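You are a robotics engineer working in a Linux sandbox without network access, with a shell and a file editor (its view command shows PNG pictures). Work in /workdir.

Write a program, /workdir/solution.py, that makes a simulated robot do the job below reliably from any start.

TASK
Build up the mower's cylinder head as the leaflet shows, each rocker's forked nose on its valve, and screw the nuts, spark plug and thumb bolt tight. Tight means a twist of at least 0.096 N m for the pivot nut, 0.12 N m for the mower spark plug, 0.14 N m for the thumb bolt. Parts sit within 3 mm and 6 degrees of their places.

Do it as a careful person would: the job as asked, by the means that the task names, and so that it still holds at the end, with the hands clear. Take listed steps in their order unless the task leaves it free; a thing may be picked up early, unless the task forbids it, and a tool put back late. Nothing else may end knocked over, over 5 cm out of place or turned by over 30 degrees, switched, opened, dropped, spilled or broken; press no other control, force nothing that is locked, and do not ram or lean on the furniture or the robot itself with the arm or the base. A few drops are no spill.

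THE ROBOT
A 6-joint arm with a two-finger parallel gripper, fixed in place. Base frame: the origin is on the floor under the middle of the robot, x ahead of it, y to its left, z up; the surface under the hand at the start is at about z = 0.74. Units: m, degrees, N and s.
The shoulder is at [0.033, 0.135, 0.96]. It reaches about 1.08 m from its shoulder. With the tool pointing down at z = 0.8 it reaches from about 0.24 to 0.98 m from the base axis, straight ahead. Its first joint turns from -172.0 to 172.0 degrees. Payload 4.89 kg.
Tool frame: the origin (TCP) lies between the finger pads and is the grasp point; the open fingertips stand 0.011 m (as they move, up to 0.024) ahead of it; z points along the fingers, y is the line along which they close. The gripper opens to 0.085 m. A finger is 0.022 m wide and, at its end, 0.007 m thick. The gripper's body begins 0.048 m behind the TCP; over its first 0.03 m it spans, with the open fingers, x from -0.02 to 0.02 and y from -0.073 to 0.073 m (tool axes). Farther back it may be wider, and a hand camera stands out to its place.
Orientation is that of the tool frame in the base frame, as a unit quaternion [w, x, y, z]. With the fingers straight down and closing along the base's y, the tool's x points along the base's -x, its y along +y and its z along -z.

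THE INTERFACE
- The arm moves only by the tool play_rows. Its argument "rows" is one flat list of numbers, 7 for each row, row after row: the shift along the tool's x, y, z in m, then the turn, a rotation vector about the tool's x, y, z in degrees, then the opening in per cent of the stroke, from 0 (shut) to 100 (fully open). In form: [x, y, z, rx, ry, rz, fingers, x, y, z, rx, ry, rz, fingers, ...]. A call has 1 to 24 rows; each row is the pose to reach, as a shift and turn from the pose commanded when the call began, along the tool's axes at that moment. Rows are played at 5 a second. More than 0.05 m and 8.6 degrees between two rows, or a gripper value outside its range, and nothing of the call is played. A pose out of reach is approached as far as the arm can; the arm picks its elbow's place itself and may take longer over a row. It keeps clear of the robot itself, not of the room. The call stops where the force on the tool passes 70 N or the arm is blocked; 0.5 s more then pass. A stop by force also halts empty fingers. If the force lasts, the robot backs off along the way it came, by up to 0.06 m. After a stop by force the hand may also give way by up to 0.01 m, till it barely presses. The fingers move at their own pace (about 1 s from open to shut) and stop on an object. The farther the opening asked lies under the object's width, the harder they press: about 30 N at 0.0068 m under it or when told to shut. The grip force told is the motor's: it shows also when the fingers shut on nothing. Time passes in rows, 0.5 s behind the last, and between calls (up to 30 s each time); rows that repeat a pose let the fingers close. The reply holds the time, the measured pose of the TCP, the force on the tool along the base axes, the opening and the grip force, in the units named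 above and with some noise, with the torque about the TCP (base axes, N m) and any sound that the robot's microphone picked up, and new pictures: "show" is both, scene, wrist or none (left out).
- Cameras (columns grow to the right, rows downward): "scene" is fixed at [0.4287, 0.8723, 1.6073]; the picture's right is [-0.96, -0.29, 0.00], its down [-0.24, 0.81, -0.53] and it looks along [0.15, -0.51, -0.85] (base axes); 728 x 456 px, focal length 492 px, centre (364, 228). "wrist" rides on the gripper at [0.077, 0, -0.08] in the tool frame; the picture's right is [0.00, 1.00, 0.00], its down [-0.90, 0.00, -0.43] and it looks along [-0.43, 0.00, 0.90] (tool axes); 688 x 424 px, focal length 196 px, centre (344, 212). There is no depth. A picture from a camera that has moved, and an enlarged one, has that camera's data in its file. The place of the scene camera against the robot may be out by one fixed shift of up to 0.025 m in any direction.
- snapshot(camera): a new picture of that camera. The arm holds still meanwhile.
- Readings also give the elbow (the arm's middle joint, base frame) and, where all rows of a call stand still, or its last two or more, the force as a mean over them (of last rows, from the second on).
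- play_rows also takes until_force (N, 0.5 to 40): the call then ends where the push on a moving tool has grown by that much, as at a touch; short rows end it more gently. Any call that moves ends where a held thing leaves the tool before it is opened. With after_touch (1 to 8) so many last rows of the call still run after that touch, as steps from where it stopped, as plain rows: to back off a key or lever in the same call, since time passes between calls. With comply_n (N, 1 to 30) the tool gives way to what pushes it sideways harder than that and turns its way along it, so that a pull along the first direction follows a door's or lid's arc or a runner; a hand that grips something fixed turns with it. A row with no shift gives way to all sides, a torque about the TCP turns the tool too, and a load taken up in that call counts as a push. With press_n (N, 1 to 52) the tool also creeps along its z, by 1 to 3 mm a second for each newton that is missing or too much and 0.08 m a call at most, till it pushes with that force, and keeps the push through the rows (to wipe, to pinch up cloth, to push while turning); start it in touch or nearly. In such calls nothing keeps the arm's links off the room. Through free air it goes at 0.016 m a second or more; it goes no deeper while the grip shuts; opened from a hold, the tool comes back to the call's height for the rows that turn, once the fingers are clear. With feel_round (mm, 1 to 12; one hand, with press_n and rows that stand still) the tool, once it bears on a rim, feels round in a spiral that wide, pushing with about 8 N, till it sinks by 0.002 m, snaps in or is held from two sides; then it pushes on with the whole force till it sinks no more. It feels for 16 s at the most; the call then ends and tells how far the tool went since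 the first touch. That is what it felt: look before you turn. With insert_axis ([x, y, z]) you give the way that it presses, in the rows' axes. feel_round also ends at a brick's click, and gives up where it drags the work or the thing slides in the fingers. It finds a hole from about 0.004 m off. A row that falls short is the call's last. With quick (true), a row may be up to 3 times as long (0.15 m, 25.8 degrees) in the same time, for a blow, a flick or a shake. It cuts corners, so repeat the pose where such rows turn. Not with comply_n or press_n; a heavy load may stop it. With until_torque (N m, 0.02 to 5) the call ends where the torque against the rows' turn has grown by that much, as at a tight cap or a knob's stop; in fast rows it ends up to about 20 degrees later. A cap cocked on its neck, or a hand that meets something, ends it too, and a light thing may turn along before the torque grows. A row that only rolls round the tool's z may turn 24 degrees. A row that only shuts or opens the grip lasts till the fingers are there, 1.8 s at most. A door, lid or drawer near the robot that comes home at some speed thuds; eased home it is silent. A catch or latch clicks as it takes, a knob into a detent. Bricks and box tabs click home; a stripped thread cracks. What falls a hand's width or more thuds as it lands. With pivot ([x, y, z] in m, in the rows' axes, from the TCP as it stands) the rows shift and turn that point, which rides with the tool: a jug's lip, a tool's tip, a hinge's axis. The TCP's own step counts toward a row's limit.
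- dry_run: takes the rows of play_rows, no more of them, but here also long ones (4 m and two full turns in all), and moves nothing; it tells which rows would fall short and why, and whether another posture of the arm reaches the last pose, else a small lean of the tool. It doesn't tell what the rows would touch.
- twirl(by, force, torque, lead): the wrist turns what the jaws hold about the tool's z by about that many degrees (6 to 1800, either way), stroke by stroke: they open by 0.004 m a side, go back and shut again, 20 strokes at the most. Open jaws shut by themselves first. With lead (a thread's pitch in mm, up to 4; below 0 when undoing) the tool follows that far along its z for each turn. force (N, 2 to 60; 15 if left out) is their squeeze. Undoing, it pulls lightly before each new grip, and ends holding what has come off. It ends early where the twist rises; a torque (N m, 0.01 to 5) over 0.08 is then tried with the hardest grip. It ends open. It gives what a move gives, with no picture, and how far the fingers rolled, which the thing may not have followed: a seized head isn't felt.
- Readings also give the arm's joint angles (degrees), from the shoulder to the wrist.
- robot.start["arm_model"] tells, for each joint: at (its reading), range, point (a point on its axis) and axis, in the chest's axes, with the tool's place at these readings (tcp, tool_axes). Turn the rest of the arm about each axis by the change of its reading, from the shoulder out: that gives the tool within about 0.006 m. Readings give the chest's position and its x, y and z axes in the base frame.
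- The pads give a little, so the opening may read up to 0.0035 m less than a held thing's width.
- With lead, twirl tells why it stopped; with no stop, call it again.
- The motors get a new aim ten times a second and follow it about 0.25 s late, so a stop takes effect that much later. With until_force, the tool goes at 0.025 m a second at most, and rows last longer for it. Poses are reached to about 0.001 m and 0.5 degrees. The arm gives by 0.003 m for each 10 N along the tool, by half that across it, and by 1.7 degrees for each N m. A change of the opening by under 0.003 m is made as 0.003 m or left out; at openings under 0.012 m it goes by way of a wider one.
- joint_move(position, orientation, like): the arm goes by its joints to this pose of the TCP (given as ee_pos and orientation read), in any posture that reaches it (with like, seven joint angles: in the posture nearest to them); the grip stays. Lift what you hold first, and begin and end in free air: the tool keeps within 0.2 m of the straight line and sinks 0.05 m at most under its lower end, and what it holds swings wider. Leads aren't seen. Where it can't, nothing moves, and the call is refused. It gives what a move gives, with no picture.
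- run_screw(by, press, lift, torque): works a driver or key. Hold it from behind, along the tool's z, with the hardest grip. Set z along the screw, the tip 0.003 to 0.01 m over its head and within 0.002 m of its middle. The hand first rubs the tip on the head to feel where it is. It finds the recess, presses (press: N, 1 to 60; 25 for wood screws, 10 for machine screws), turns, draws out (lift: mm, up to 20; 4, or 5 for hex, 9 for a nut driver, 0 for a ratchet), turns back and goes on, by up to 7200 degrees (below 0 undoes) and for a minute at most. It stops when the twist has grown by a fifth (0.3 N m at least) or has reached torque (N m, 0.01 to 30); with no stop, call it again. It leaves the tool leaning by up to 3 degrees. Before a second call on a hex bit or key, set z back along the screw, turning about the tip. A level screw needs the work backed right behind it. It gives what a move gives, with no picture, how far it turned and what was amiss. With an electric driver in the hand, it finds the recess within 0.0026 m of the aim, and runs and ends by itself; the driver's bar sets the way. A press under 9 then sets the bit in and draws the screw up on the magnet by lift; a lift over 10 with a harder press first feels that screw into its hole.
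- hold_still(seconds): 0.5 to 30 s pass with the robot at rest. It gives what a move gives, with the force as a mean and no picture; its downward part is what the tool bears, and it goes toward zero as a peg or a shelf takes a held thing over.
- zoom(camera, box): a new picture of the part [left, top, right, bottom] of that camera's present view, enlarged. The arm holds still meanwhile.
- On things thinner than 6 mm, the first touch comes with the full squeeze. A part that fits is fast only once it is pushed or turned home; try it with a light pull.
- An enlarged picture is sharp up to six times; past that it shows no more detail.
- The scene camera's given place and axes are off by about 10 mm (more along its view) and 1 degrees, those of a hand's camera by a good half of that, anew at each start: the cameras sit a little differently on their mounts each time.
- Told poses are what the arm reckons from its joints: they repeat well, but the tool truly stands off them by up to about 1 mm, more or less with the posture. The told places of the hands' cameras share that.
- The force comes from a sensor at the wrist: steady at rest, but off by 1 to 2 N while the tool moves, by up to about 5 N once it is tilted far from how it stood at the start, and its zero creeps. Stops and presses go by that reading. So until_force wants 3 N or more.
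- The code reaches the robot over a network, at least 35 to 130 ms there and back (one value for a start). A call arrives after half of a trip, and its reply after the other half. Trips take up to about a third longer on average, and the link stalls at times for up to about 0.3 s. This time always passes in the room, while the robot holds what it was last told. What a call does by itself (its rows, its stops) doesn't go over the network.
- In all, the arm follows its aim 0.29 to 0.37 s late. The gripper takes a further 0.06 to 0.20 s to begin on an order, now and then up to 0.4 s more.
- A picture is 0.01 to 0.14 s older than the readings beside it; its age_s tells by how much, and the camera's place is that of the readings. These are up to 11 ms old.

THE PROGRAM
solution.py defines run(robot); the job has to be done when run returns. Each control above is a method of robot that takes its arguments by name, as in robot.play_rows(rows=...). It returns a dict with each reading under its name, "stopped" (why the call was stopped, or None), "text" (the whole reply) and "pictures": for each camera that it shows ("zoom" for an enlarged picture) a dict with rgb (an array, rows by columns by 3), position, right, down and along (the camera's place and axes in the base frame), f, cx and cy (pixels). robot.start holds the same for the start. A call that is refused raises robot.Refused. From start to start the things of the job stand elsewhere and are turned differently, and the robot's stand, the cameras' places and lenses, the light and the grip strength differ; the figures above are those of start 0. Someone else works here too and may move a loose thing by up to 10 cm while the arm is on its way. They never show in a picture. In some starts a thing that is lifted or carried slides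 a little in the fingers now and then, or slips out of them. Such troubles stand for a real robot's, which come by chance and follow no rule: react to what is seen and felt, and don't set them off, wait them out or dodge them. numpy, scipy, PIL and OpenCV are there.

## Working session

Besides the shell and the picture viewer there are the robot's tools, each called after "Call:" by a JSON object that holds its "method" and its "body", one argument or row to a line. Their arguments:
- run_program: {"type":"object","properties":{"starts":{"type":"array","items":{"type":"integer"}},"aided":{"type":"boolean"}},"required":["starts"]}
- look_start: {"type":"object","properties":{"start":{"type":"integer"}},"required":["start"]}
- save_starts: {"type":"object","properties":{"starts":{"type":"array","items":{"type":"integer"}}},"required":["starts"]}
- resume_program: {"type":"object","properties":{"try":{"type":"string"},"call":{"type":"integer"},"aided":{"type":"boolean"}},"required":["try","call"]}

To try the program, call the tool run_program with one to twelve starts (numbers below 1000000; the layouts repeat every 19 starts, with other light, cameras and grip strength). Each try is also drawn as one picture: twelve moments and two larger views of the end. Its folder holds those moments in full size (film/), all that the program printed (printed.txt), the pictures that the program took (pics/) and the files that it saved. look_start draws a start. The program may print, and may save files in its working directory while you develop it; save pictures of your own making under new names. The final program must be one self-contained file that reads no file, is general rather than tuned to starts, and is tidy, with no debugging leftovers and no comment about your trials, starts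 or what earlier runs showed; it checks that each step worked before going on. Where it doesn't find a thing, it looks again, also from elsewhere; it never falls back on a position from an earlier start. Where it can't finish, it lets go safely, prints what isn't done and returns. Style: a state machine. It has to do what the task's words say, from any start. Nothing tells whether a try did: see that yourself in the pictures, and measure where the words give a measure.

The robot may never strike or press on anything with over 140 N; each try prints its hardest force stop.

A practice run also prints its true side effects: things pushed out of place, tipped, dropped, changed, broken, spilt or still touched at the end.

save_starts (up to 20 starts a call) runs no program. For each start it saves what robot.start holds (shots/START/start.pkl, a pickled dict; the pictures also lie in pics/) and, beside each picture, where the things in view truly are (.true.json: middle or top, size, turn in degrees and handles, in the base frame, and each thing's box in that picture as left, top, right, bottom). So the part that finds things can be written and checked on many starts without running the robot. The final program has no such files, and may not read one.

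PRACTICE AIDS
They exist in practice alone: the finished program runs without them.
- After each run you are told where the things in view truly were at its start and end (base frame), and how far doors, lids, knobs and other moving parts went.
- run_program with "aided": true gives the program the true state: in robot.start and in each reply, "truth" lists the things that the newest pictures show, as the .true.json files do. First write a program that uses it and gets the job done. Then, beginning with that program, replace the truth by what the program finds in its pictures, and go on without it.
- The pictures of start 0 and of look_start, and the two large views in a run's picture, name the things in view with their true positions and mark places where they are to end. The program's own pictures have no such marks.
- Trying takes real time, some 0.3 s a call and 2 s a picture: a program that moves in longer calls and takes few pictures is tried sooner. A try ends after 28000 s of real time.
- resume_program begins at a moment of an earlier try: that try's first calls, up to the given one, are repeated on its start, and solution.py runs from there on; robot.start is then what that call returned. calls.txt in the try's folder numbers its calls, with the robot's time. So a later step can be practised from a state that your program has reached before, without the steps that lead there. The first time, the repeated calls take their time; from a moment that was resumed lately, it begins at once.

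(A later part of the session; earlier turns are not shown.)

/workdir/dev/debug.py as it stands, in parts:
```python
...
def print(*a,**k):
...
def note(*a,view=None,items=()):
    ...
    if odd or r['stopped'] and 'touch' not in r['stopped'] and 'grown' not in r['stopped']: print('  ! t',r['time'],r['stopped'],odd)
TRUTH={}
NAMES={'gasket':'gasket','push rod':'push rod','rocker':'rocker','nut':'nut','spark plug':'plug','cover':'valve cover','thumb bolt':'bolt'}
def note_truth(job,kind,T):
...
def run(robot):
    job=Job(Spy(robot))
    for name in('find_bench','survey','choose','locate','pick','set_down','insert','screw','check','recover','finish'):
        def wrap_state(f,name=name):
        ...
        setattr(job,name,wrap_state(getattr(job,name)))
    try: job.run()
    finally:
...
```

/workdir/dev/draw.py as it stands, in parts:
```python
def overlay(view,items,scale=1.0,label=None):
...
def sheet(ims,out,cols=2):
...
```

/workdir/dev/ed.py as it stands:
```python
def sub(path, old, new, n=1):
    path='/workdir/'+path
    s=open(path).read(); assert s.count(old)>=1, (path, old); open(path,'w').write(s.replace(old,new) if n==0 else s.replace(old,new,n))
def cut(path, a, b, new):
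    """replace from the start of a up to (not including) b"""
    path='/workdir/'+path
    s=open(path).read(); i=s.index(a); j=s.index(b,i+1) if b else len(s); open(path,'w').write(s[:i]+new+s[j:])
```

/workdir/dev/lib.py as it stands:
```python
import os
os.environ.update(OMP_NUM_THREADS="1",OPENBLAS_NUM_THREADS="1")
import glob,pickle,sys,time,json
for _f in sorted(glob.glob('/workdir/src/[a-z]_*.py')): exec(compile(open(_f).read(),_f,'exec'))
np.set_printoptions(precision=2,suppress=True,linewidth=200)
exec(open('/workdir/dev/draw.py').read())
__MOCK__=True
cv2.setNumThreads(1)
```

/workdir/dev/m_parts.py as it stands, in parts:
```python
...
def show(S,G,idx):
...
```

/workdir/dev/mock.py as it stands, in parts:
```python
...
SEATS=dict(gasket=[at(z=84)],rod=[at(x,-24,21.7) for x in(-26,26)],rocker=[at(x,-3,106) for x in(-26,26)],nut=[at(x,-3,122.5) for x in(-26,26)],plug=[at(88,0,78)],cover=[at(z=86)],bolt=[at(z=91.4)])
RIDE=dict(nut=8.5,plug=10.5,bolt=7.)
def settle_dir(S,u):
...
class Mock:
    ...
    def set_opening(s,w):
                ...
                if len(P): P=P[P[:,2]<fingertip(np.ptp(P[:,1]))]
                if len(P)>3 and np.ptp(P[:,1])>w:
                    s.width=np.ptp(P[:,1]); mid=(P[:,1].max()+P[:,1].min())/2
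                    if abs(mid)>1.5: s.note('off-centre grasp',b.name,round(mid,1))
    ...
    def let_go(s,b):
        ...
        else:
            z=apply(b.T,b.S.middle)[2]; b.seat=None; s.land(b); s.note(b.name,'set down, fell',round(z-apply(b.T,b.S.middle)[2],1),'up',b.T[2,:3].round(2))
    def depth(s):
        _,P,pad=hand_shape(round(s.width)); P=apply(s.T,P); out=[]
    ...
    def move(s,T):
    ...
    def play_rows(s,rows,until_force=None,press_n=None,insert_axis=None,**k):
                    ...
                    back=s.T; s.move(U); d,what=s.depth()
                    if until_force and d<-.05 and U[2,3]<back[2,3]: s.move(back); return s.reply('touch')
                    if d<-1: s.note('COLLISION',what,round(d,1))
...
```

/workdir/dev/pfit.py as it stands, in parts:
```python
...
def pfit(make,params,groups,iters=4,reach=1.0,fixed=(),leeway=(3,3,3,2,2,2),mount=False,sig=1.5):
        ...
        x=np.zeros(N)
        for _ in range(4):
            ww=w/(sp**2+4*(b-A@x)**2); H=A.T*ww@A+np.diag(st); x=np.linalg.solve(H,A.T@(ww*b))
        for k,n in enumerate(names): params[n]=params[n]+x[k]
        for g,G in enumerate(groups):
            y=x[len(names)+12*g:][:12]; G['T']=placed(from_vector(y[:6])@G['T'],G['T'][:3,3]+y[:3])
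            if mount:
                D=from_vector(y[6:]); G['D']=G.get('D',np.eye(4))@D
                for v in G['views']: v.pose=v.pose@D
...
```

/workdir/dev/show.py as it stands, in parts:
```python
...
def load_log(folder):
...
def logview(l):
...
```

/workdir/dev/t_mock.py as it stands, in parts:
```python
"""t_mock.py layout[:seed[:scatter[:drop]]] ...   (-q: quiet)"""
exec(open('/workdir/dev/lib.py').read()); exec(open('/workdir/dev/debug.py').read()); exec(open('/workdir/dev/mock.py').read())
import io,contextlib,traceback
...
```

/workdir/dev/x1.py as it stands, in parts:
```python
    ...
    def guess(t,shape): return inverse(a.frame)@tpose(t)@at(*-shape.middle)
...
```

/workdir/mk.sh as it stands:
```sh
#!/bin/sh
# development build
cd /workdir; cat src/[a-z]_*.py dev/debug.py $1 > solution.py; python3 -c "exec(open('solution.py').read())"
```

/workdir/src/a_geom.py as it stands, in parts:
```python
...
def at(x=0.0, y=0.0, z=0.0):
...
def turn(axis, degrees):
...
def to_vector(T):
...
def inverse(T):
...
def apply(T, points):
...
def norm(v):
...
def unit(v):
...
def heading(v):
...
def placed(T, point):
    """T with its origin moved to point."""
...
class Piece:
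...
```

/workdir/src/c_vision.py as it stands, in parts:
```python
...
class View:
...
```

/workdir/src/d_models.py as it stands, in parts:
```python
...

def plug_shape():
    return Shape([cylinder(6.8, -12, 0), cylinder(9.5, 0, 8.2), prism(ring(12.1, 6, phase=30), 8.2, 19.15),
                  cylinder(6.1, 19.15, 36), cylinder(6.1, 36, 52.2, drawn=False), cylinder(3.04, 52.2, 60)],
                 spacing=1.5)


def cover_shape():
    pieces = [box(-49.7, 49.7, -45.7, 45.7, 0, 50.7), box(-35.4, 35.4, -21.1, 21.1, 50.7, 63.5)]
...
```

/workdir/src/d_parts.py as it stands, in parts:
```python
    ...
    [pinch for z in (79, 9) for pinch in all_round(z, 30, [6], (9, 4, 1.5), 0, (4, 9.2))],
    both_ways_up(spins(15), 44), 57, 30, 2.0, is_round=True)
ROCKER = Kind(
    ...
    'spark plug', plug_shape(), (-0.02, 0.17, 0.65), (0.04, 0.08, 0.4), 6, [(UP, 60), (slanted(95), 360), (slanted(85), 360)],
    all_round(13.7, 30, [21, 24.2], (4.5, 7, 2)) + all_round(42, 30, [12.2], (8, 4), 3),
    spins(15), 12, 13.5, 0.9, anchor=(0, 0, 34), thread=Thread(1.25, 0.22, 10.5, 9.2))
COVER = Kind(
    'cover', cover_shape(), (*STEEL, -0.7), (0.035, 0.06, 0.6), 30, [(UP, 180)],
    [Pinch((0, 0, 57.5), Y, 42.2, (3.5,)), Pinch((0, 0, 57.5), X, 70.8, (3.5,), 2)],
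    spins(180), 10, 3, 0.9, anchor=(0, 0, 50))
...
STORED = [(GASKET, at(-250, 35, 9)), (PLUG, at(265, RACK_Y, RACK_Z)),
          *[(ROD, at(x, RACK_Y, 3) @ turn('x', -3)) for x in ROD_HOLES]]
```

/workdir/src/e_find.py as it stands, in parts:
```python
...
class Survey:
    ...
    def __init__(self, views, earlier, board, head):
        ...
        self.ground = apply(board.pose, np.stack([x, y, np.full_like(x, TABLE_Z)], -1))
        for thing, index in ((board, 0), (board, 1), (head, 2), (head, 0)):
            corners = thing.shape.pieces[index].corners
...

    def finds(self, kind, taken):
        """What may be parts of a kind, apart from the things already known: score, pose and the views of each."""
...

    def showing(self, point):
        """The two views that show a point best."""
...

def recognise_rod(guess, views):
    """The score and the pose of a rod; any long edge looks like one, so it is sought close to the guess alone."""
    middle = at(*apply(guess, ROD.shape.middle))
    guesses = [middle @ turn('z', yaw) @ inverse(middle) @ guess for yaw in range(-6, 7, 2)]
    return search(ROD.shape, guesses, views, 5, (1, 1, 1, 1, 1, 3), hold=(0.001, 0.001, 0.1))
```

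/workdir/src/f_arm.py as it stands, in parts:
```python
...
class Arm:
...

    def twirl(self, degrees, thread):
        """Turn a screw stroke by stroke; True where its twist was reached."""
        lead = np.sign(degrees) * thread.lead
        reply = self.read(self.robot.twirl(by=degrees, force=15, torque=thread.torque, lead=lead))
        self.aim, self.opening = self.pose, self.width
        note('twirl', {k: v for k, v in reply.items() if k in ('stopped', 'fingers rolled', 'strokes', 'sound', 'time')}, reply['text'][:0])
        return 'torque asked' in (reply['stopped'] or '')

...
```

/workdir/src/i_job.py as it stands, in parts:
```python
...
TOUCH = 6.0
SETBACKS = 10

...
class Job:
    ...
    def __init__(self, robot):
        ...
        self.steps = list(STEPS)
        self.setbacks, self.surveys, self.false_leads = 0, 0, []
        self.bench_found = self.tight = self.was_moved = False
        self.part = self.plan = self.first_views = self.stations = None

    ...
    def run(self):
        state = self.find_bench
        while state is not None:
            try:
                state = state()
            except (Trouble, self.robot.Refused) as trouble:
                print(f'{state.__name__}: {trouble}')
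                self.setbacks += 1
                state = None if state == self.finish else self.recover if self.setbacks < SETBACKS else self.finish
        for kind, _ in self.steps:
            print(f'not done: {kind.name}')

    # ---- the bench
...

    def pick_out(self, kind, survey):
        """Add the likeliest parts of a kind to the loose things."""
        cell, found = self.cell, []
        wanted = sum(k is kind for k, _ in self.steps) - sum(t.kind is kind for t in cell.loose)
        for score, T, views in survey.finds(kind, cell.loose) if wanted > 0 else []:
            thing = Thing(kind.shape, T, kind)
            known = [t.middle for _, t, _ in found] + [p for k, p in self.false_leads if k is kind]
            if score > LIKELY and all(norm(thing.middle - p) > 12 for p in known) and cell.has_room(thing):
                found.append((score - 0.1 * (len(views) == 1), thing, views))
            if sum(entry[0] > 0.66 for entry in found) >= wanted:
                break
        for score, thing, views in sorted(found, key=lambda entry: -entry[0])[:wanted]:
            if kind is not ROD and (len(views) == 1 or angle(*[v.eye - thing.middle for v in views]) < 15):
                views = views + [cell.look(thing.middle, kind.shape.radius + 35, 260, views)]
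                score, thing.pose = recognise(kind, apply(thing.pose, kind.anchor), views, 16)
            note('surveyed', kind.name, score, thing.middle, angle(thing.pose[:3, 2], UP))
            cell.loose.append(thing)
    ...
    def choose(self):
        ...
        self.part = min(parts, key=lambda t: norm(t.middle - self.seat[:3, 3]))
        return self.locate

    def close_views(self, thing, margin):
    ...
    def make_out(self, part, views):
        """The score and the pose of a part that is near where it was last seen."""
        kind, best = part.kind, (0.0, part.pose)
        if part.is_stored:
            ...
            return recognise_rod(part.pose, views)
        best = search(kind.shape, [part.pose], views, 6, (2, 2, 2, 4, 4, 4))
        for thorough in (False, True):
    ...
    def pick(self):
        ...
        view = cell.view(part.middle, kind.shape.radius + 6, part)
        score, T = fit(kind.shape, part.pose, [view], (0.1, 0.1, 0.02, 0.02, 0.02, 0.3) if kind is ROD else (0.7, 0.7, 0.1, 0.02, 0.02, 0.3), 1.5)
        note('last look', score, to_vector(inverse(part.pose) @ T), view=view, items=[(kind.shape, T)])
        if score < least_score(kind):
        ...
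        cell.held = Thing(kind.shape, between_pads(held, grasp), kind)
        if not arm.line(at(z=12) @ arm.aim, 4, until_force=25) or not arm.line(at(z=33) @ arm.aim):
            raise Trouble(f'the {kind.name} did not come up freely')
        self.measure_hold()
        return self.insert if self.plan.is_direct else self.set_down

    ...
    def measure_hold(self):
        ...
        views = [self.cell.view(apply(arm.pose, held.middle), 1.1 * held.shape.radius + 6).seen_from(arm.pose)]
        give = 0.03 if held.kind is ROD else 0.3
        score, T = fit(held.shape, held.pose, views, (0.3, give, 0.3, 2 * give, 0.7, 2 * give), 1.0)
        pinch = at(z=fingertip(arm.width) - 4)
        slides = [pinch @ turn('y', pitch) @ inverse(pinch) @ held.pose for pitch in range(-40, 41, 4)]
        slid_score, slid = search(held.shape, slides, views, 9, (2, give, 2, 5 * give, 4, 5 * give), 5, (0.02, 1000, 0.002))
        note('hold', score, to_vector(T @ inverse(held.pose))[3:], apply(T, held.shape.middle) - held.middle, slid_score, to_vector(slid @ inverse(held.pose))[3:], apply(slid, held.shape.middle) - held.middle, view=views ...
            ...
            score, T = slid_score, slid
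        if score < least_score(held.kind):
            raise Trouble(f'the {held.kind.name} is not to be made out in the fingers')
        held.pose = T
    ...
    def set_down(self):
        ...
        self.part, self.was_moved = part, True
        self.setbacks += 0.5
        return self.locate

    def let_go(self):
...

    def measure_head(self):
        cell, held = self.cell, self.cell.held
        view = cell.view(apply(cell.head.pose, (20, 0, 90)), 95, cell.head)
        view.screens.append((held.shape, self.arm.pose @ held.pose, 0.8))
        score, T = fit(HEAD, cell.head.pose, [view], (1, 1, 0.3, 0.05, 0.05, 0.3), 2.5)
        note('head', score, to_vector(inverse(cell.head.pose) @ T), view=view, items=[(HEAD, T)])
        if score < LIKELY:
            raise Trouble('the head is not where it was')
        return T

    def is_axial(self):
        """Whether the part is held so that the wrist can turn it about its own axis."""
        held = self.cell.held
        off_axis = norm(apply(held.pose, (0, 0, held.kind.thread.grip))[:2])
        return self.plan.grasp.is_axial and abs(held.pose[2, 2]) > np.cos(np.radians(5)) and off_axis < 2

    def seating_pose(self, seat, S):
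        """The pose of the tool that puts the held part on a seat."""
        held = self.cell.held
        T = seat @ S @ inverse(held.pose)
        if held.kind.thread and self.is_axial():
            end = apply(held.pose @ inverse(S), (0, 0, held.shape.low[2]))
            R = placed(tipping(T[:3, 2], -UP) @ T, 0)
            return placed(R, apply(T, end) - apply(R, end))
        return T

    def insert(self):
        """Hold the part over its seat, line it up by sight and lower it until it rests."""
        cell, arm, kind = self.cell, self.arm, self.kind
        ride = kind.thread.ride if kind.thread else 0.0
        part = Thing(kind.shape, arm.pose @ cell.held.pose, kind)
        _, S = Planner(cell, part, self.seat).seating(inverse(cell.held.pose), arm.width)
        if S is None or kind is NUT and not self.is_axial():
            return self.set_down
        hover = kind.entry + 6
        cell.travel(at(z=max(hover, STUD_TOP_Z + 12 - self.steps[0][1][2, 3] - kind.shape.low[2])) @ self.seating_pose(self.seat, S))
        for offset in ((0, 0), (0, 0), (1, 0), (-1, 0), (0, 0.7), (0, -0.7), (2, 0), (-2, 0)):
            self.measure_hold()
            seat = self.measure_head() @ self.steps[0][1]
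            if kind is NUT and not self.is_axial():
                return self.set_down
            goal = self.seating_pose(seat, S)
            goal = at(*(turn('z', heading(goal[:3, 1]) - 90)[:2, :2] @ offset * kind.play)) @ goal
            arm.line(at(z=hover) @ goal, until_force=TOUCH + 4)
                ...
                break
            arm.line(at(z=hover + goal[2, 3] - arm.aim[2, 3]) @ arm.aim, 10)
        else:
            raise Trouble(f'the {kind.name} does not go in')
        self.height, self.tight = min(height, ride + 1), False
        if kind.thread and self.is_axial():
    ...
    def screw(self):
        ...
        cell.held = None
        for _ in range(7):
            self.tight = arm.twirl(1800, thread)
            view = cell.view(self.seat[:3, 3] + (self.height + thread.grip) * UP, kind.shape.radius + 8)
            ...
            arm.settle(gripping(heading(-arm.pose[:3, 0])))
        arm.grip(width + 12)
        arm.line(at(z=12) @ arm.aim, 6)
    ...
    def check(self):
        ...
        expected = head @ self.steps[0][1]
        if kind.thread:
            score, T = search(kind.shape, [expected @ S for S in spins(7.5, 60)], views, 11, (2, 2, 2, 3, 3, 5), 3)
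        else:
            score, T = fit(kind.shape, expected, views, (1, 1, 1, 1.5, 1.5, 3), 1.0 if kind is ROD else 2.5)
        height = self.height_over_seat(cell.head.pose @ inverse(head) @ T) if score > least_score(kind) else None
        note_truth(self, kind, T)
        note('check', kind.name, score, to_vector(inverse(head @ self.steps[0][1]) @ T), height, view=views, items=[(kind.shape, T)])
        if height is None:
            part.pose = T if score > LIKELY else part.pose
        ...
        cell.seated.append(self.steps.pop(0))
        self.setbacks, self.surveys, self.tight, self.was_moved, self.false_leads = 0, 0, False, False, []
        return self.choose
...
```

View /workdir/v/a.png

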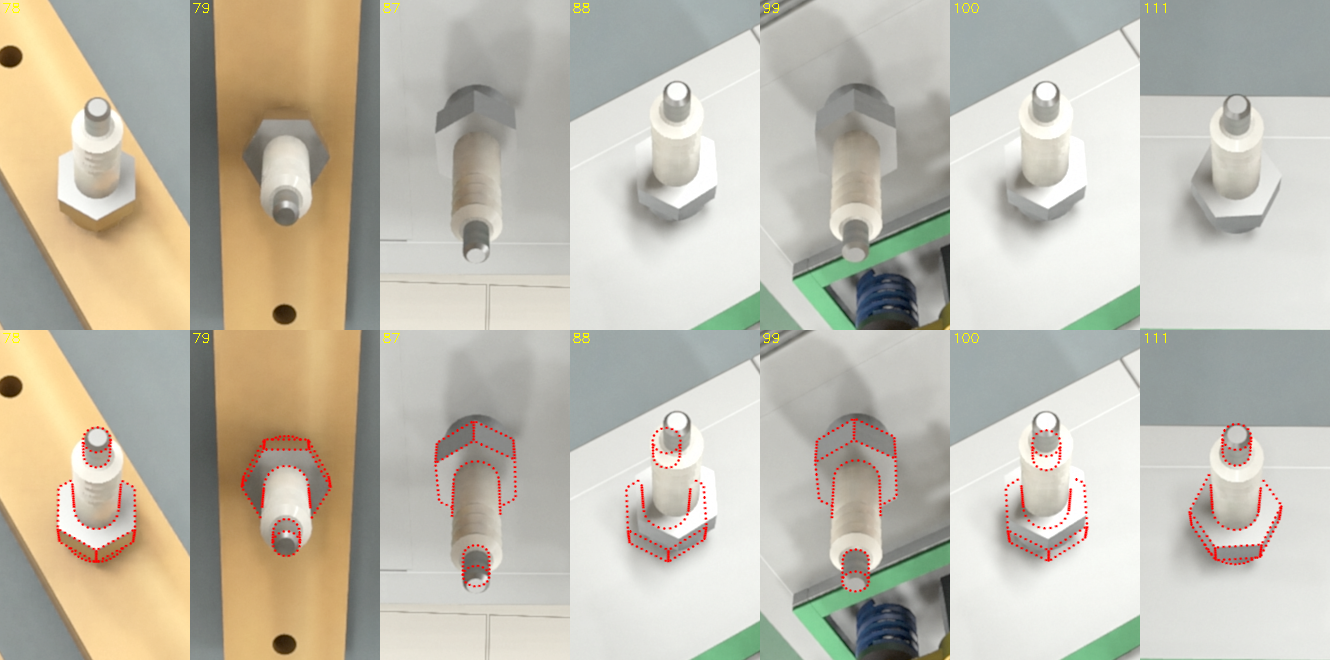

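```bash
cd /workdir; cat > /tmp/p.py <<'EOF'
exec(open('/workdir/dev/ed.py').read())
cut('src/d_models.py','def plug_shape','def cover_shape','''def plug_shape():
    return Shape([cylinder(6.8, -12, 0), cylinder(9.5, 0, 8.2), prism(ring(12.1, 6, phase=30), 8.2, 19.15),
                  lathed((6.05, 19.15), (6.05, 50.2), (4.1, 52.2)), lathed((3.04, 52.2), (3.04, 59.1), (2.15, 60))],
                 spacing=1.5)


''')
EOF
python3 /tmp/p.py; cat > dev/t_check.py <<'EOF'
exec(open('/workdir/dev/show.py').read())
ims=[]
for run in sys.argv[1:]:
    L=load_log('/workdir/runs/'+run)
    for tag,kind in (('check spark',PLUG),('check nut',NUT),('check thumb',BOLT)):
      for i in [i for i,l in enumerate(L) if l['tag'].startswith(tag)][::2][:3]:
        vs=[logview(L[i]),logview(L[i+1])]; T=L[i]['items'][0][1]; H=[T for s,T,m in vs[0].screens if s is HEAD][0]
        H=fit(HEAD,H,[v.without(HEAD) for v in vs],(1,1,.5,.05,.05,.3),2.)[1]
        E=min([H@S for k,S in STEPS if k is kind],key=lambda E:norm(E[:2,3]-T[:2,3])); t=time.time()
        sc,F=search(kind.shape,[at(z=z)@E@S for z in np.arange(0,10,2.25) for S in spins(7.5,60)],vs,2,(1,1,1.5,1,1,5),5)
        print(run[-2:],tag,i,round(sc,2),to_vector(inverse(E)@F).round(1),round(time.time()-t,1))
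        if kind is PLUG:
          for v in vs:
            c=v.project(apply(F,kind.shape.middle))*1.3; im=np.pad(overlay(v,[(kind.shape,F)],1.3),((200,200),(200,200),(0,0))); x,y=(c+200).astype(int); ims.append(im[y-140:y+140,x-80:x+80])
sheet(ims,'/workdir/v/a.png',8)
EOF
python3 dev/t_check.py 012_start41 012_start21
```

```text
41 check spark 87 0.64 [ 0.1 -0.3  0.4  0.  -0.1  3.5] 0.2
41 check spark 99 0.62 [ 0.5 -0.2  0.8 -0.1 -0.  63. ] 0.2
41 check spark 111 0.56 [ 0.1 -0.   0.3  0.2  0.   4. ] 0.2
41 check nut 64 0.78 [ 0.  -0.1  0.1 -0.4 -0.6 22.9] 0.1
41 check nut 76 0.7 [-0.1  0.  -0.  -0.5 -0.5 24.7] 0.1
41 check thumb 129 0.79 [ 0.   0.6  6.7  0.5  0.1 15. ] 0.2
41 check thumb 134 0.75 [-0.  -0.3  0.6  0.  -0.2 38.5] 0.2
21 check spark 528 0.6 [-0.   0.2  0.4 -0.1 -0.2 -0.6] 0.2
21 check nut 505 0.74 [-0.1 -0.   0.1 -0.3 -0.9 39. ] 0.1
21 check nut 517 0.61 [-0.2  0.1 -0.  -0.2 -0.6 36.8] 0.1
21 check thumb 562 0.8 [-0.1 -0.2  6.6 -0.1 -0.1 14.9] 0.2
21 check thumb 567 0.8 [ 0.1  0.   0.3  0.  -0.3 -0.5] 0.2
```

View /workdir/v/a.png

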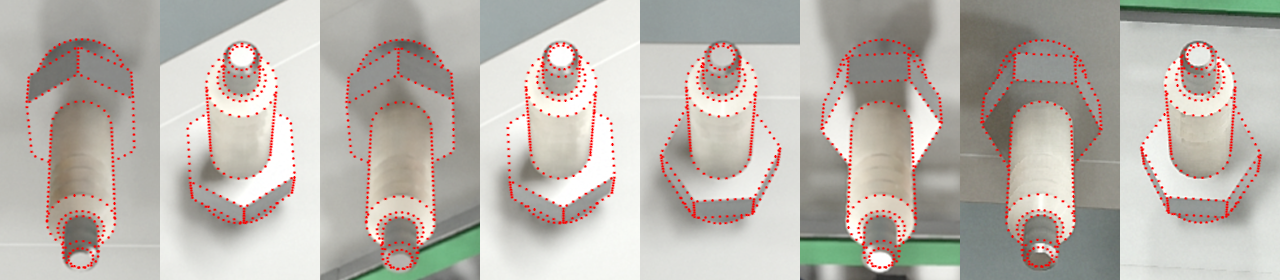

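```bash
cd /workdir; grep -h "gripped" runs/012_start*/notes.txt | awk '{print $3,$4}' | sort -k2,2n -k1,1n | uniq | tr '\n' ';'; echo; grep -n "thumb bolt\|plan\|early" v/mock_11.txt | tail -22 | head -12 | cut -c1-170; grep -n "rocker" v/mock_3.txt | head -30 | cut -c1-150
```

```text
5.9 6;6.0 6;6.1 6;6.7 7;6.8 7;12.7 12.7;16.7 16.8;16.8 16.8;18.0 17.9;18.1 17.9;19.5 19.2;23.9 21;24.0 21;27.5 27.8;27.6 27.8;30.0 30;44.0 42.2;44.1 42.2;58.3 58.3;58.4 58.3;
231:[survey] thumb bolt
233:  . surveyed thumb bolt 0.61 [  99.74 -103.      9.89] 79.05
234:[choose] thumb bolt
235:  . located thumb bolt 0.78 [  99.99 -104.1     9.91] 78.95 #197
236:  . plan False opening 34.8 up in tool [ 0.75  0.   -0.66] penalty 2.4 askew [0. 0. 0.]
238:pick: the fingers met something 10 mm too early
239:[recover] thumb bolt
240:[survey] thumb bolt
242:  . surveyed thumb bolt 0.58 [ 100.3  -103.99    8.81] 77.93
243:[choose] thumb bolt
244:  . located thumb bolt 0.66 [ 100.03 -104.14    9.9 ] 79.04 #208
245:  . plan False opening 34.8 up in tool [ 0.75  0.   -0.66] penalty 2.4 askew [0. 0. 0.]
6:  . surveyed rocker 0.82 [-150.05  110.6     6.  ] 3.11
7:  . surveyed rocker 0.5 [-300.8   -18.2    -0.29] 84.4
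49:[choose] rocker
50:  . located rocker 0.85 [-149.89  110.36    5.98] 0.62 #36
60:  . check rocker 0.84 [-0.07  0.16 -0.01  0.12  0.01  0.05] -0.01 #43
61:done: rocker
62:[choose] rocker
63:  . located rocker 0.35 [-301.82  -16.68    0.87] 88.81 #45
64:locate: the rocker is not where it was
65:[recover] rocker
66:[survey] rocker
70:  . surveyed rocker 0.45 [-204.7   -16.84   10.93] 105.47
73:[choose] rocker
74:  . located rocker 0.38 [-205.76  -19.36   -0.35] 71.99 #55
75:locate: the rocker is not where it was
76:[recover] rocker
77:[survey] rocker
81:  . surveyed rocker 0.49 [-203.92   62.31   10.24] 92.77
84:[choose] rocker
85:  . located rocker 0.32 [-208.64   61.6     6.66] 83.45 #65
86:locate: the rocker is not where it was
87:[recover] rocker
88:[survey] rocker
92:  . surveyed rocker 0.56 [-240.29  -22.81   26.9 ] 107.5
95:[choose] rocker
96:  . located rocker 0.51 [-241.27  -14.09   -1.08] 80.78 #75
97:locate: no way to take the rocker
98:[recover] rocker
99:[survey] rocker
103:  . surveyed rocker 0.45 [-301.03   60.05    2.66] 91.55
```

```bash
cd /workdir; for r in 012_start41 012_start38 012_start39 012_start21; do grep "surveyed" runs/$r/notes.txt | head -6 | awk '{printf "%s %s; ", $3, ($3=="thumb"?$5:$4)}'; echo; done; cat dev/t_find.py; cat dev/data.py | head -12
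```

```text
cover 0.76; thumb 0.6; rocker 0.69; rocker 0.66; nut 0.72; nut 0.71; 
cover 0.77; thumb 0.58; rocker 0.75; rocker 0.67; nut 0.77; nut 0.64; 
cover 0.81; thumb 0.58; rocker 0.78; rocker 0.78; nut 0.74; nut 0.62; 
cover 0.77; thumb 0.58; rocker 0.75; rocker 0.67; nut 0.78; nut 0.74; 
exec(open('/workdir/dev/lib.py').read()); exec(open('/workdir/dev/data.py').read())
KN={'gasket':GASKET,'rocker':ROCKER,'nut':NUT,'valve':COVER,'bolt':BOLT,'plug':PLUG,'rod':ROD}
for s in map(int,sys.argv[1:]):
    L,T=load10(s); t=time.time()
    S=Survey([mkview(l,T) for l in L if l['tag']=='survey'],Thing(BOARD,T['B']),Thing(HEAD,T['H'])); print(s,'survey',round(time.time()-t,1))
    for key in('gasket','rocker','nut','valve','bolt'):
        k=KN[key]; true=[P[:3,3] for n,P,_,_ in T['things'] if key in n]; t=time.time(); o=''
        for pr,p in S.leads(k)[:len(true)+2]:
            vs=S.showing(p); sc,P=recognise(k,p,vs,k.spot+4) if vs else (0,np.eye(4)); d=min(norm(apply(P,k.shape.middle)-x) for x in true)
            o+=f" [{pr:.2f} s{sc:.2f} v{len(vs)} "+(f"OK {d:.1f} t{angle(P[:3,2],UP):.0f}]" if d<8 else f"x {apply(inverse(T['B']),p).round()}]")
        print('  ',key,f'{time.time()-t:.0f}s',o)
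STARTS=(19,20,24,26,27,30,31,32,34)
def load10(s):
    """log of a survey run, with the camera recalibrated"""
    import os
    L=pickle.load(open(f'/workdir/runs/010_start{s}/log.pkl','rb')); T=L[[l['tag'] for l in L].index('truth')]
    fix={19:([-2.39,-2.2,-9.4,-.33,-.82,-.24],[2.17,-2.09,1.94,0,0,-.34]),30:([6.67,3.16,-1.49,.16,-.08,.28],[-1.36,3.64,-.14,0,0,0])}
    if s in fix:
        for l in L:
            if l['tag'] in('survey','close'): l['C']=l['C']@inverse(T['D'])@from_vector(fix[s][0])
        T['H']=T['H']@from_vector(fix[s][1]); T['B']=placed(T['H']@inverse(HEAD_ON_BOARD),[*(T['H']@inverse(HEAD_ON_BOARD))[:2,3],0])
    return L,T
def mkview(l,T): return View(l['pic'],l['C'],[(hand_shape(round(l['width']))[0],l['pose'],.8),(HEAD,T['H'],.3),(BOARD,T['B'],.3)])
```

```bash
cd /workdir; cat > /tmp/p.py <<'EOF'
exec(open('/workdir/dev/ed.py').read())
f='src/d_parts.py'
sub(f,"both_ways_up(spins(15), 44), 57, 30, 2.0, is_round=True)","both_ways_up(spins(15), 44), 57, 30, 3.5, is_round=True, righting=[(slanted(90, yaw), 30, 0) for yaw in range(0, 360, 15)])")
sub(f,"all_round(13.7, 30, [21, 24.2], (4.5, 7, 2))","all_round(13.7, 30, [24], (4.5, 7, 2))")
sub(f,"Thread(1.25, 0.22, 10.5, 9.2)","Thread(1.5, 0.22, 8.0, 9.2)")
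sub(f,"spins(15), 12, 13.5, 0.9,","spins(15), 12, 11, 0.9,")
sub(f,"Y, 42.2, (3.5,)), Pinch((0, 0, 57.5), X, 70.8,","Y, 44, (3.5,)), Pinch((0, 0, 57.5), X, 72,")
sub(f,"*[(ROD, at(x, RACK_Y, 3) @ turn('x', -3)) for x in ROD_HOLES]]","*[(ROD, at(x, RACK_Y, 3)) for x in ROD_HOLES]]")
f='src/e_find.py'
sub(f,"for thing, index in ((board, 0), (board, 1), (head, 2), (head, 0)):","for thing, index in ((board, 0), (board, 1), (board, 2), (board, 3), (head, 2), (head, 0)):")
cut(f,"    def finds(self, kind, taken):","    def showing(self","""    def finds(self, kind, taken, thorough):
        \"\"\"What may be parts of a kind, apart from the things already known: score, pose and the views of each.\"\"\"
        for promise, lead in (self.rod_leads()[:4] if kind is ROD else self.leads(kind)[:4 if thorough else 24]):
            point = apply(lead, kind.shape.middle) if kind is ROD else lead
            views = self.showing(point)
            if views and not any(t.distances(point[None])[0] < 4 for t in taken):
                if kind is ROD:
                    score, T = recognise_rod(lead, views)
                    note('rod lead', promise, point, score)
                    yield (score > 0.25) * (0.4 + promise), T, views
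                else:
                    yield *recognise(kind, point, views, kind.spot + 4, thorough), views

""")
cut(f,"def recognise_rod",None,'''def recognise_rod(guess, views):
    """The score and the pose of a rod; any long edge looks like one, so it is sought close to the guess alone."""
    if guess[2, 2] > 0.98:
        return standing_rod(guess, views)
    middle = at(*apply(guess, ROD.shape.middle))
    guesses = [middle @ turn('z', yaw) @ inverse(middle) @ guess for yaw in range(-6, 7, 2)]
    return search(ROD.shape, guesses, views, 5, (1, 1, 1, 1, 1, 3), hold=(0.001, 0.001, 0.1))


def standing_rod(guess, views):
    """The score and the pose of a rod that stands in a hole, from where each view shows its upper end."""
    end, waist = placed(DOWNWARD, apply(guess, (0, 0, 88))), apply(guess, (0, 0, 13.5))
    scores, ends = zip(*[search(ROD_END, [end], [v], 7, (2, 2, 0.01, 0.5, 0.5, 0.1), hold=(0.001, 0.001, 1000)) for v in views])
    tops = np.array(ends)[:, :3, 3]
    if np.mean(scores) < 0.4 or norm(tops[0] - tops[-1]) > 2.5:
        return 0.0, guess
    return np.mean(scores), placed(tipping(UP, unit(tops.mean(0) - waist)), tops.mean(0)) @ at(z=-88)


def rod_ends(T):
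    """The poses of a rod's two ends, the one nearer to the origin first."""
    return sorted([T, T @ at(z=88) @ turn('x', 180)], key=lambda end: norm(end[:3, 3]))


def slid_rod(T, views):
    """The pose of a held rod, shifted along itself to where its near end shows (tool frame)."""
    near = rod_ends(T)[0]
    slide = max(np.arange(-12, 12, 0.25), key=lambda s: evidence(ROD_END, near @ at(z=s), views) - min(0.04 * abs(s), 0.15))
    return at(*(slide * near[:3, 2])) @ T


def swung_rod(T, views):
    """The pose of a held rod, swung along the pads to where its far end shows with nothing beyond it (tool frame)."""
    near, far = rod_ends(T)
    swings = [at(*near[:3, 3]) @ turn('y', pitch) @ at(*-near[:3, 3]) for pitch in np.arange(-24, 24, 0.4)]
    return max(swings, key=lambda S: evidence(ROD_END, S @ far, views) - evidence(ROD_SHAFT, S @ far, views)) @ T
''')
f='src/f_arm.py'
sub(f,'''"""Turn a screw stroke by stroke; True where its twist was reached."""
        lead = np.sign(degrees) * thread.lead
        reply = self.read(self.robot.twirl(by=degrees, force=15, torque=thread.torque, lead=lead))''','''"""Turn a screw down stroke by stroke: whether its twist was reached, and how far it was turned."""
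        reply = self.read(self.robot.twirl(by=1800, force=15, torque=thread.torque, lead=thread.lead))''')
sub(f,'def twirl(self, degrees, thread)','def twirl(self, thread)')
sub(f,"return 'torque asked' in (reply['stopped'] or '')","return 'torque asked' in (reply['stopped'] or ''), reply.get('fingers rolled', 0.0)")
sub(f,"if k in ('stopped', 'fingers rolled', 'strokes', 'sound', 'time')}, reply['text'][:0])","if k in ('stopped', 'fingers rolled', 'strokes', 'heard', 'time')})")
f='src/i_job.py'
sub(f,"SETBACKS = 10","PATIENCE = 60")
sub(f,"self.setbacks, self.surveys, self.false_leads = 0, 0, []","self.effort, self.surveys, self.false_leads = 0, 0, []")
sub(f,"self.bench_found = self.tight = self.was_moved = False","self.bench_found = self.tight = self.was_moved = self.head_seen = False")
sub(f,"self.part = self.plan = self.first_views = self.stations = None","self.part = self.plan = self.first_views = self.stations = self.height = None")
cut(f,"        while state is not None:","        for kind, _ in self.steps:","""        while state is not None:
            self.effort += 1
            state = state if self.effort < PATIENCE else self.finish
            try:
                state = state()
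            except (Trouble, ValueError, self.robot.Refused) as trouble:
                print(f'{state.__name__}: {trouble}')
                note_trouble(trouble)
                state = None if state == self.finish else self.recover
""")
cut(f,"    def pick_out(self","        for score, thing, views in sorted(found","""    def pick_out(self, kind, survey):
        \"\"\"Add the likeliest parts of a kind to the loose things.\"\"\"
        cell, found = self.cell, []
        wanted = sum(k is kind for k, _ in self.steps) - sum(t.kind is kind for t in cell.loose)
        for thorough in (False, True):
            if sum(entry[0] > 0.54 for entry in found) >= wanted or thorough and kind in (ROD, COVER, GASKET):
                break
            for score, T, views in survey.finds(kind, cell.loose, thorough):
                thing = Thing(kind.shape, T, kind)
                is_false = any(k is kind and norm(thing.middle - p) < 12 for k, p in self.false_leads)
                if score > LIKELY and not is_false and cell.has_room(thing):
                    found.append((score - 0.1 * (len(views) == 1), thing, views))
                    found = [a for a in found if not any(b[0] > a[0] and norm(a[1].middle - b[1].middle) < 12 for b in found)]
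                if sum(entry[0] > 0.66 for entry in found) >= wanted:
                    break
""")
cut(f,"        kind, best = part.kind, (0.0, part.pose)","        best = search(kind.shape, [part.pose]","""        kind = part.kind
        if kind is ROD:
            return recognise_rod(part.pose, views)
        if part.is_stored:
            best = fit(kind.shape, part.pose, views, (0.3, 0.3, 0.5, 0.5, 0.5, 3), 2.5)
            if best[0] > SURE + 0.1:
                return best
""")
cut(f,"        score, T = fit(kind.shape, part.pose, [view], (0.1","        note('last look'","""        if kind is ROD and part.pose[2, 2] > 0.98:
            score, T = standing_rod(part.pose, [view])
        else:
            score, T = fit(kind.shape, part.pose, [view], (0.1, 0.1, 0.02, 0.02, 0.02, 0.3) if kind is ROD else (0.7, 0.7, 0.1, 0.02, 0.02, 0.3), 1.5)
""")
sub(f,"""            self.setbacks += 1
            return self.locate
""","""            return self.locate
""")
cut(f,"        if not arm.line(at(z=12) @ arm.aim, 4, until_force=25) or","        self.measure_hold()\n        return self.insert if","""        start = arm.aim
        if not arm.line(at(z=12) @ start, 4, until_force=25) and self.is_holding():
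            arm.line(start, 4, until_force=TOUCH)
            self.let_go()
            raise Trouble(f'the {kind.name} did not come up freely')
        arm.line(at(z=45) @ start)
        self.head_seen = False
""")
cut(f,"        give = 0.03 if held.kind is ROD else 0.3","        pinch = at(z=fingertip","""        if held.kind is ROD:
            T = slid_rod(held.pose, views)
            note('hold', evidence(ROD_END, rod_ends(T)[0], views), T[:3, 3] - held.pose[:3, 3], view=views, items=[(held.shape, T)])
            held.pose = T
            note_truth(self, held.kind, arm.pose @ T)
            return
        score, T = fit(held.shape, held.pose, views, (0.3, 0.3, 0.3, 0.6, 0.7, 0.6), 1.0)
""")
sub(f,"(2, give, 2, 5 * give, 4, 5 * give)","(2, 0.3, 2, 1.5, 4, 1.5)")
sub(f,"if score < least_score(held.kind):\n            raise Trouble(f'the {held.kind.name} is not to be made","if score < LIKELY:\n            raise Trouble(f'the {held.kind.name} is not to be made")
sub(f,"""        self.setbacks += 0.5
        return self.locate
""","""        return self.locate
""")
cut(f,"    def measure_head(self):","    def is_axial","""    def measure_head(self):
        \"\"\"The head's pose as it shows from where the hand stands; None where too little of it does.\"\"\"
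        cell, held = self.cell, self.cell.held
        view = cell.view(apply(cell.head.pose, (20, 0, 90)), 95, cell.head)
        view.screens.append((held.shape, self.arm.pose @ held.pose, 0.8))
        score, T = fit(HEAD, cell.head.pose, [view], (1, 1, 0.3, 0.05, 0.05, 0.3), 2.5)
        note('head', score, to_vector(inverse(cell.head.pose) @ T), view=view, items=[(HEAD, T)])
        return T if score > SURE else None

    def find_head(self):
        \"\"\"Look at the head from higher up, in case it has been moved.\"\"\"
        cell, head = self.cell, self.cell.head
        for distance, span in ((400, 110), (280, 12)):
            view = cell.look(apply(head.pose, (20, 0, 85)), 100 + span, distance, without=head)
            if cell.held is not None:
                view.screens.append((cell.held.shape, self.arm.pose @ cell.held.pose, 0.8))
            score, T = fit(HEAD, head.pose, [view], (1, 1, 0.3, 0.05, 0.05, 0.3), 2.5)
            if score < SURE:
                score, T = self.seek_head(view, span)
                if score < SURE:
                    raise Trouble('the cylinder head is not to be seen')
                T = placed(turn('z', heading(T[:3, 0])), (*T[:2, 3], head.pose[2, 3]))
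                head.pose = fit(HEAD, T, [view], (3, 3, 0.01, 0.01, 0.01, 1), 4)[1]
            note('find head', score, head.pose[:3, 3], view=view, items=[(HEAD, head.pose)])
        self.head_seen = True
        return self.insert

    def sight_rod(self):
        \"\"\"See against the bare board where the held rod points.\"\"\"
        cell, arm, held = self.cell, self.arm, self.cell.held
        part, views = Thing(held.shape, arm.pose @ held.pose, ROD), []
        offset = arm.aim[:3, 3] - apply(arm.aim, rod_ends(held.pose)[1][:3, 3])
        for spot in Planner(cell, part, self.seat).spots:
            goal = placed(arm.aim, spot + 25 * UP + offset)
            if len(views) < 3 and cell.clearance(goal, arm.opening, cell.obstacles(), held) >= FAR:
                cell.travel(goal)
                views.append(cell.view(apply(arm.pose, held.middle), 60).seen_from(arm.pose))
        if views:
            T = swung_rod(held.pose, views)
            note('sighted', to_vector(T @ inverse(held.pose))[3:], view=views, items=[(held.shape, T)])
            held.pose = T
        self.was_moved = True
        return self.insert

""")
cut(f,"        for offset in ((0, 0), (0, 0), (1, 0)","            if kind is NUT and not self.is_axial():\n                return self.set_down\n            goal","""        for offset in ((0, 0), (0, 0), (1, 0), (-1, 0), (0, 0.7), (0, -0.7), (2, 0), (-2, 0)):
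            self.measure_hold()
            head = self.measure_head()
            if head is None and not self.head_seen:
                return self.find_head
            seat = (cell.head.pose if head is None else head) @ self.steps[0][1]
""")
sub(f,"""            arm.line(at(z=hover + goal[2, 3] - arm.aim[2, 3]) @ arm.aim, 10)
""","""            arm.line(at(z=hover + goal[2, 3] - arm.aim[2, 3]) @ arm.aim, 10)
            if kind is ROD and not self.rod_sighted:
                return self.sight_rod
""")
sub(f,"""        self.was_moved = True
        return self.insert
""","""        self.rod_sighted = True
        return self.insert
""")
sub(f,"        self.head_seen = False\n","        self.head_seen = self.rod_sighted = False\n")
sub(f,"self.was_moved = self.head_seen = False","self.was_moved = self.head_seen = self.rod_sighted = False")
cut(f,"        for _ in range(7):\n            self.tight","        arm.grip(width + 12)","""        for _ in range(4):
            self.tight, turned = arm.twirl(thread)
            if self.tight:
                break
            self.height = max(0.0, self.height - thread.lead * turned / 360)
            arm.settle(gripping(heading(-arm.pose[:3, 0])))
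""")
cut(f,"        if kind.thread:\n            score, T = search(kind.shape, [expected","        height = self.height_over_seat(cell.head.pose @","""        if kind.thread:
            guesses = [at(z=z) @ expected @ S for z in np.arange(0, 10, 2.25) for S in spins(7.5, 60)]
            score, T = search(kind.shape, guesses, views, 2, (1, 1, 1.5, 1, 1, 5))
        elif kind is ROD:
            score, T = standing_rod(expected, views)
        else:
            score, T = fit(kind.shape, expected, views, (1, 1, 1, 1.5, 1.5, 3), 2.5)
""")
sub(f,"""            self.setbacks += 1
            return self.locate if self.setbacks < SETBACKS else self.finish
""","""            return self.locate
""")
sub(f,"""            self.setbacks += 0.5
            return self.screw if self.setbacks < SETBACKS else self.finish
""","""            self.effort += 6
            return self.screw
""")
sub(f,"self.setbacks, self.surveys, self.tight, self.was_moved, self.false_leads = 0, 0","self.effort, self.surveys, self.tight, self.was_moved, self.false_leads = 0, 0")
f='dev/debug.py'
sub(f,"TRUTH={}","def note_trouble(e):\n    import traceback\n    if isinstance(e,ValueError): print(traceback.format_exc())\nTRUTH={}")
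sub(f,"'insert','screw',","'insert','find_head','sight_rod','screw',")
f='dev/mock.py'
sub(f,"s.move(back); return s.reply('touch')","s.move(back); (s.note('touch',what) if what.startswith('hand') else 0); return s.reply('touch')")
sub(f,"plug=10.5","plug=8.")
EOF
python3 /tmp/p.py; grep -n "setbacks\|SETBACKS" src/*.py; sh mk.sh; (timeout 500 python3 dev/t_mock.py 3 -q > v/t1.txt 2>&1 & timeout 500 python3 dev/t_mock.py 11 -q > v/t3.txt 2>&1; wait); cat v/t1.txt v/t3.txt | cut -c1-700
```

```text
3 ok [] 194s calls 343 pics 134 ['locate: the rocker is not where it was', 'locate: the thumb bolt is not where it was'] []
11 LEFT ['plug', 'cover', 'bolt'] 495s calls 407 pics 229 ['locate: the rocker is not where it was', 'pick: the fingers did not close on the spark plug', 'locate: the spark plug is not where it was', 'locate: the spark plug is not where it was', 'locate: the spark plug is not where it was', 'locate: the spark plug is not where it was', 'locate: the spark plug is not where it was', 'locate: the spark plug is not where it was'] []
```

```bash
cd /workdir; awk '/did not close on the spark/{p=1} p' v/mock_11.txt | head -24 | cut -c1-140; grep -n -B6 "rocker is not where\|bolt is not where" v/mock_3.txt | cut -c1-140;  grep -n  "surveyed rocker\|located rocker" v/mock_3.txt v/mock_11.txt | cut -c1-140
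```

```text
pick: the fingers did not close on the spark plug
[recover] spark plug
   [mock] plug set down, fell 18.0 up [ 0. -0.  1.]
[survey] spark plug
  . survey #85
  . surveyed cover 0.46 [311.02   0.92  32.28] 0.09
  . surveyed thumb bolt 0.61 [  99.68 -103.04    9.87] 78.77
[choose] spark plug
  . located spark plug 0.5 [ 257.45 -103.22   40.26] 0.26 #93
locate: the spark plug is not where it was
[recover] spark plug
[survey] spark plug
  . survey #95
  . surveyed cover 0.59 [311.04   0.91  32.06] 0.15
  . surveyed thumb bolt 0.6 [ 100.05 -104.      9.14] 78.18
[choose] spark plug
  . check spark plug 0.12 [ 0.21 -0.07  2.85 -0.46 -1.18 38.79] None #103
  . located spark plug 0.14 [59.96 18.78 81.91] 25.68 #105
locate: the spark plug is not where it was
[recover] spark plug
[survey] spark plug
  . survey #107
  . surveyed cover 0.46 [311.02   0.92  32.29] 0.09
  . surveyed thumb bolt 0.61 [  99.66 -103.04    9.89] 78.82
58-  . hold 0.84 [0.01 0.12 0.  ] [ 0.07 -0.   -0.06] 0.84 [0.01 0.26 0.  ] [ 0.23 -0.   -0.25] #42
59-  .   now at [ 0.02 -0.08  0.47] 0.15
60-  . check rocker 0.84 [ 0.    0.27 -0.01  0.06 -0.13 -0.09] -0.01 #43
61-done: rocker
62-[choose] rocker
63-  . located rocker 0.2 [ 239.85 -114.66    3.49] 16.76 #45
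64:locate: the rocker is not where it was
--
143-  .   now at [0.01 0.06 0.09] 0.01
144-  . check cover 0.56 [ 0.07 -0.08  0.06 -0.16 -0.06 -0.08] 0.06 #98
145-done: cover
146-[choose] thumb bolt
147-  . check thumb bolt 0.06 [ 1.23  2.    5.96  0.09 -0.33 17.39] None #100
148-  . located thumb bolt 0.08 [-24.59  20.6  136.55] 1.19 #102
149:locate: the thumb bolt is not where it was
v/mock_3.txt:6:  . surveyed rocker 0.83 [-149.99  110.83    5.99] 6.91
v/mock_3.txt:7:  . surveyed rocker 0.48 [ 241.91 -119.02   36.52] 89.46
v/mock_3.txt:50:  . located rocker 0.85 [-149.89  110.35    6.01] 0.46 #36
v/mock_3.txt:63:  . located rocker 0.2 [ 239.85 -114.66    3.49] 16.76 #45
v/mock_3.txt:69:  . surveyed rocker 0.43 [-372.25  -17.3     3.8 ] 150.4
v/mock_3.txt:73:  . located rocker 0.79 [-383.93   -4.95    8.17] 19.84 #55
v/mock_11.txt:6:  . surveyed rocker 0.83 [-347.03 -144.1     5.96] 1.06
v/mock_11.txt:7:  . surveyed rocker 0.7 [-238.55  -16.51    1.95] 83.7
v/mock_11.txt:50:  . located rocker 0.35 [-249.42  -18.88   -1.43] 112.06 #36
v/mock_11.txt:57:  . surveyed rocker 0.83 [-347.05 -144.09    5.92] 1.22
v/mock_11.txt:58:  . surveyed rocker 0.8 [ -20.98 -160.93    7.89] 18.03
v/mock_11.txt:62:  . located rocker 0.81 [ -21.   -160.99    8.01] 17.75 #46
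v/mock_11.txt:75:  . located rocker 0.86 [-346.98 -143.99    6.05] 0.1 #55
```

```bash
cd /workdir; sed -i "s/if l\['tag'\]=='survey'\],Thing/if l['tag']=='survey'],None,Thing/; s/for key in('gasket','rocker','nut','valve','bolt')/for key in('rocker','nut','bolt')/" dev/t_find.py; (python3 dev/t_find.py 19 20 24 26 > v/t1.txt & python3 dev/t_find.py 27 30 31 32 34 > v/t3.txt; wait); cat v/t1.txt v/t3.txt | grep -v survey | sed 's/ v2//g; s/x \[[^]]*\]/x/g; s/OK [0-9.]* t[0-9]*/OK/g' | sort -s -k1,1 | cut -c1-120
```

```text
   bolt 1s  [0.28 s0.56 OK] [0.02 s0.27 x] [0.02 s0.34 x]
   bolt 1s  [0.32 s0.61 OK] [0.03 s0.30 x] [0.02 s0.44 v1 x]
   bolt 1s  [0.14 s0.61 OK] [0.03 s0.49 x] [0.03 s0.34 x]
   bolt 1s  [0.29 s0.51 OK] [0.03 s0.51 x] [0.03 s0.37 v1 x]
   bolt 1s  [0.28 s0.58 OK] [0.04 s0.29 x] [0.03 s0.45 x]
   bolt 1s  [0.29 s0.57 OK] [0.08 s0.35 x] [0.04 s0.32 x]
   bolt 1s  [0.34 s0.66 v1 OK] [0.03 s0.44 x] [0.03 s0.49 x]
   bolt 1s  [0.32 s0.57 OK] [0.03 s0.25 v1 x] [0.02 s0.50 x]
   bolt 1s  [0.29 s0.56 OK] [0.04 s0.31 x] [0.03 s0.41 x]
   nut 1s  [0.24 s0.57 v1 x] [0.21 s0.73 OK] [0.20 s0.44 x] [0.18 s0.26 x]
   nut 1s  [0.21 s0.71 OK] [0.19 s0.38 x] [0.16 s0.52 x] [0.16 s0.43 x]
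   nut 1s  [0.21 s0.75 OK] [0.19 s0.35 x] [0.18 s0.40 x] [0.18 s0.66 OK]
   nut 1s  [0.22 s0.75 OK] [0.22 s0.67 OK] [0.21 s0.39 x] [0.20 s0.37 x]
   nut 1s  [0.22 s0.34 x] [0.17 s0.79 OK] [0.16 s0.75 OK] [0.16 s0.32 x]
   nut 1s  [0.21 s0.42 x] [0.20 s0.70 OK] [0.18 s0.73 v1 OK] [0.15 s0.46 x]
   nut 1s  [0.22 s0.73 OK] [0.21 s0.79 OK] [0.20 s0.40 v1 x] [0.17 s0.30 x]
   nut 1s  [0.22 s0.70 v1 OK] [0.20 s0.32 x] [0.16 s0.51 x] [0.14 s0.33 x]
   nut 1s  [0.24 s0.61 v1 x] [0.20 s0.82 OK] [0.20 s0.44 v1 x] [0.17 s0.23 x]
   rocker 2s  [0.22 s0.72 OK] [0.20 s0.75 OK] [0.19 s0.72 OK] [0.18 s0.75 OK]
   rocker 1s  [0.34 s0.70 OK] [0.29 s0.73 v1 OK] [0.25 s0.73 v1 OK] [0.04 s0.42 v1 x]
   rocker 2s  [0.36 s0.62 OK] [0.23 s0.66 OK] [0.07 s0.22 x] [0.04 s0.39 x]
   rocker 1s  [0.26 s0.70 OK] [0.25 s0.70 OK] [0.23 s0.77 v1 OK] [0.21 s0.79 v1 OK]
   rocker 2s  [0.35 s0.75 OK] [0.33 s0.68 OK] [0.09 s0.43 v1 x] [0.02 s0.25 x]
   rocker 1s  [0.28 s0.74 v1 x] [0.27 s0.65 v1 OK] [0.25 s0.71 OK] [0.10 s0.44 v1 x]
   rocker 2s  [0.35 s0.71 OK] [0.27 s0.63 OK] [0.26 s0.69 OK] [0.02 s0.31 x]
   rocker 2s  [0.30 s0.62 OK] [0.26 s0.72 OK] [0.02 s0.32 x] [0.02 s0.34 x]
   rocker 2s  [0.34 s0.74 OK] [0.34 s0.70 OK] [0.02 s0.27 x] [0.02 s0.41 x]
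```

```bash
cd /workdir; cat > /tmp/p.py <<'EOF'
exec(open('/workdir/dev/ed.py').read())
sub('src/e_find.py',"""                    yield *recognise(kind, point, views, kind.spot + 4, thorough), views""","""                    score, T = recognise(kind, point, views, kind.spot + 4, thorough)
                    yield score * min(1.0, 0.55 + 3.5 * promise), T, views""")
f='dev/mock.py'
sub(f,"s.width=np.ptp(P[:,1]); mid=","s.width=np.ptp(P[:,1]); s.width=24. if b.name=='plug' and 19<s.width<25 else s.width; mid=")
sub(f,"if len(P)>3 and np.ptp(P[:,1])>w:","if len(P)>3 and np.ptp(P[:,1])+3*(b.name=='plug')>w:")
sub(f,"        else:\n            z=apply(b.T,b.S.middle)[2]","        elif b.name in('rod','plug') and abs(apply(inverse(s.B),b.T[:3,3])[1]+90)<6 and b.T[2,2]>.98: pass\n        else:\n            z=apply(b.T,b.S.middle)[2]")
f='dev/debug.py'
sub(f,"    try: job.run()","""    if SIGHT_TEST:
        pick=job.pick
        def pick2():
            nxt=pick()
            if job.cell.held is not None and job.kind is ROD and len(job.steps)==9:
                h=job.cell.held; c=at(*rod_ends(h.pose)[0][:3,3]); a=5.*(1 if int(job.arm.frame[0,3])%2 else -1); h.pose=c@turn('y',a)@inverse(c)@h.pose; note('INJECTED',a)
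            return nxt
        pick2.__name__='pick'; job.pick=pick2
    try: job.run()""")
sub(f,"LOG=[];","SIGHT_TEST=True\nLOG=[];")
EOF
python3 /tmp/p.py; sh mk.sh; (timeout 550 python3 dev/t_mock.py 3 -q > v/t1.txt 2>&1 & timeout 550 python3 dev/t_mock.py 11 -q > v/t3.txt 2>&1; wait); cat v/t1.txt v/t3.txt | cut -c1-700; grep -h "INJ\|sighted" v/mock_3.txt v/mock_11.txt
```

```text
3 LEFT ['plug', 'rocker', 'cover', 'nut', 'nut', 'bolt'] 526s calls 331 pics 211 ['locate: the rocker is not where it was', 'locate: the rocker is not where it was', 'locate: the rocker is not where it was', 'locate: the rocker is not where it was', 'locate: the rocker is not where it was', 'locate: the rocker is not where it was', 'locate: the rocker is not where it was', 'locate: the rocker is not where it was'] []
11 LEFT ['bolt'] 210s calls 504 pics 226 ['pick: the fingers met something 10 mm too early', 'pick: the fingers met something 9 mm too early', 'pick: the fingers met something 9 mm too early', 'pick: the fingers met something 9 mm too early', 'pick: the fingers met something 10 mm too early', 'pick: the fingers met something 9 mm too early', 'pick: the fingers met something 9 mm too early', 'pick: the fingers met something 10 mm too early'] ['touch hand-board']
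  . INJECTED -5.0
  . sighted [-0.   5.6 -0. ] #25
  . INJECTED -5.0
  . sighted [0.  5.6 0. ] #25
```

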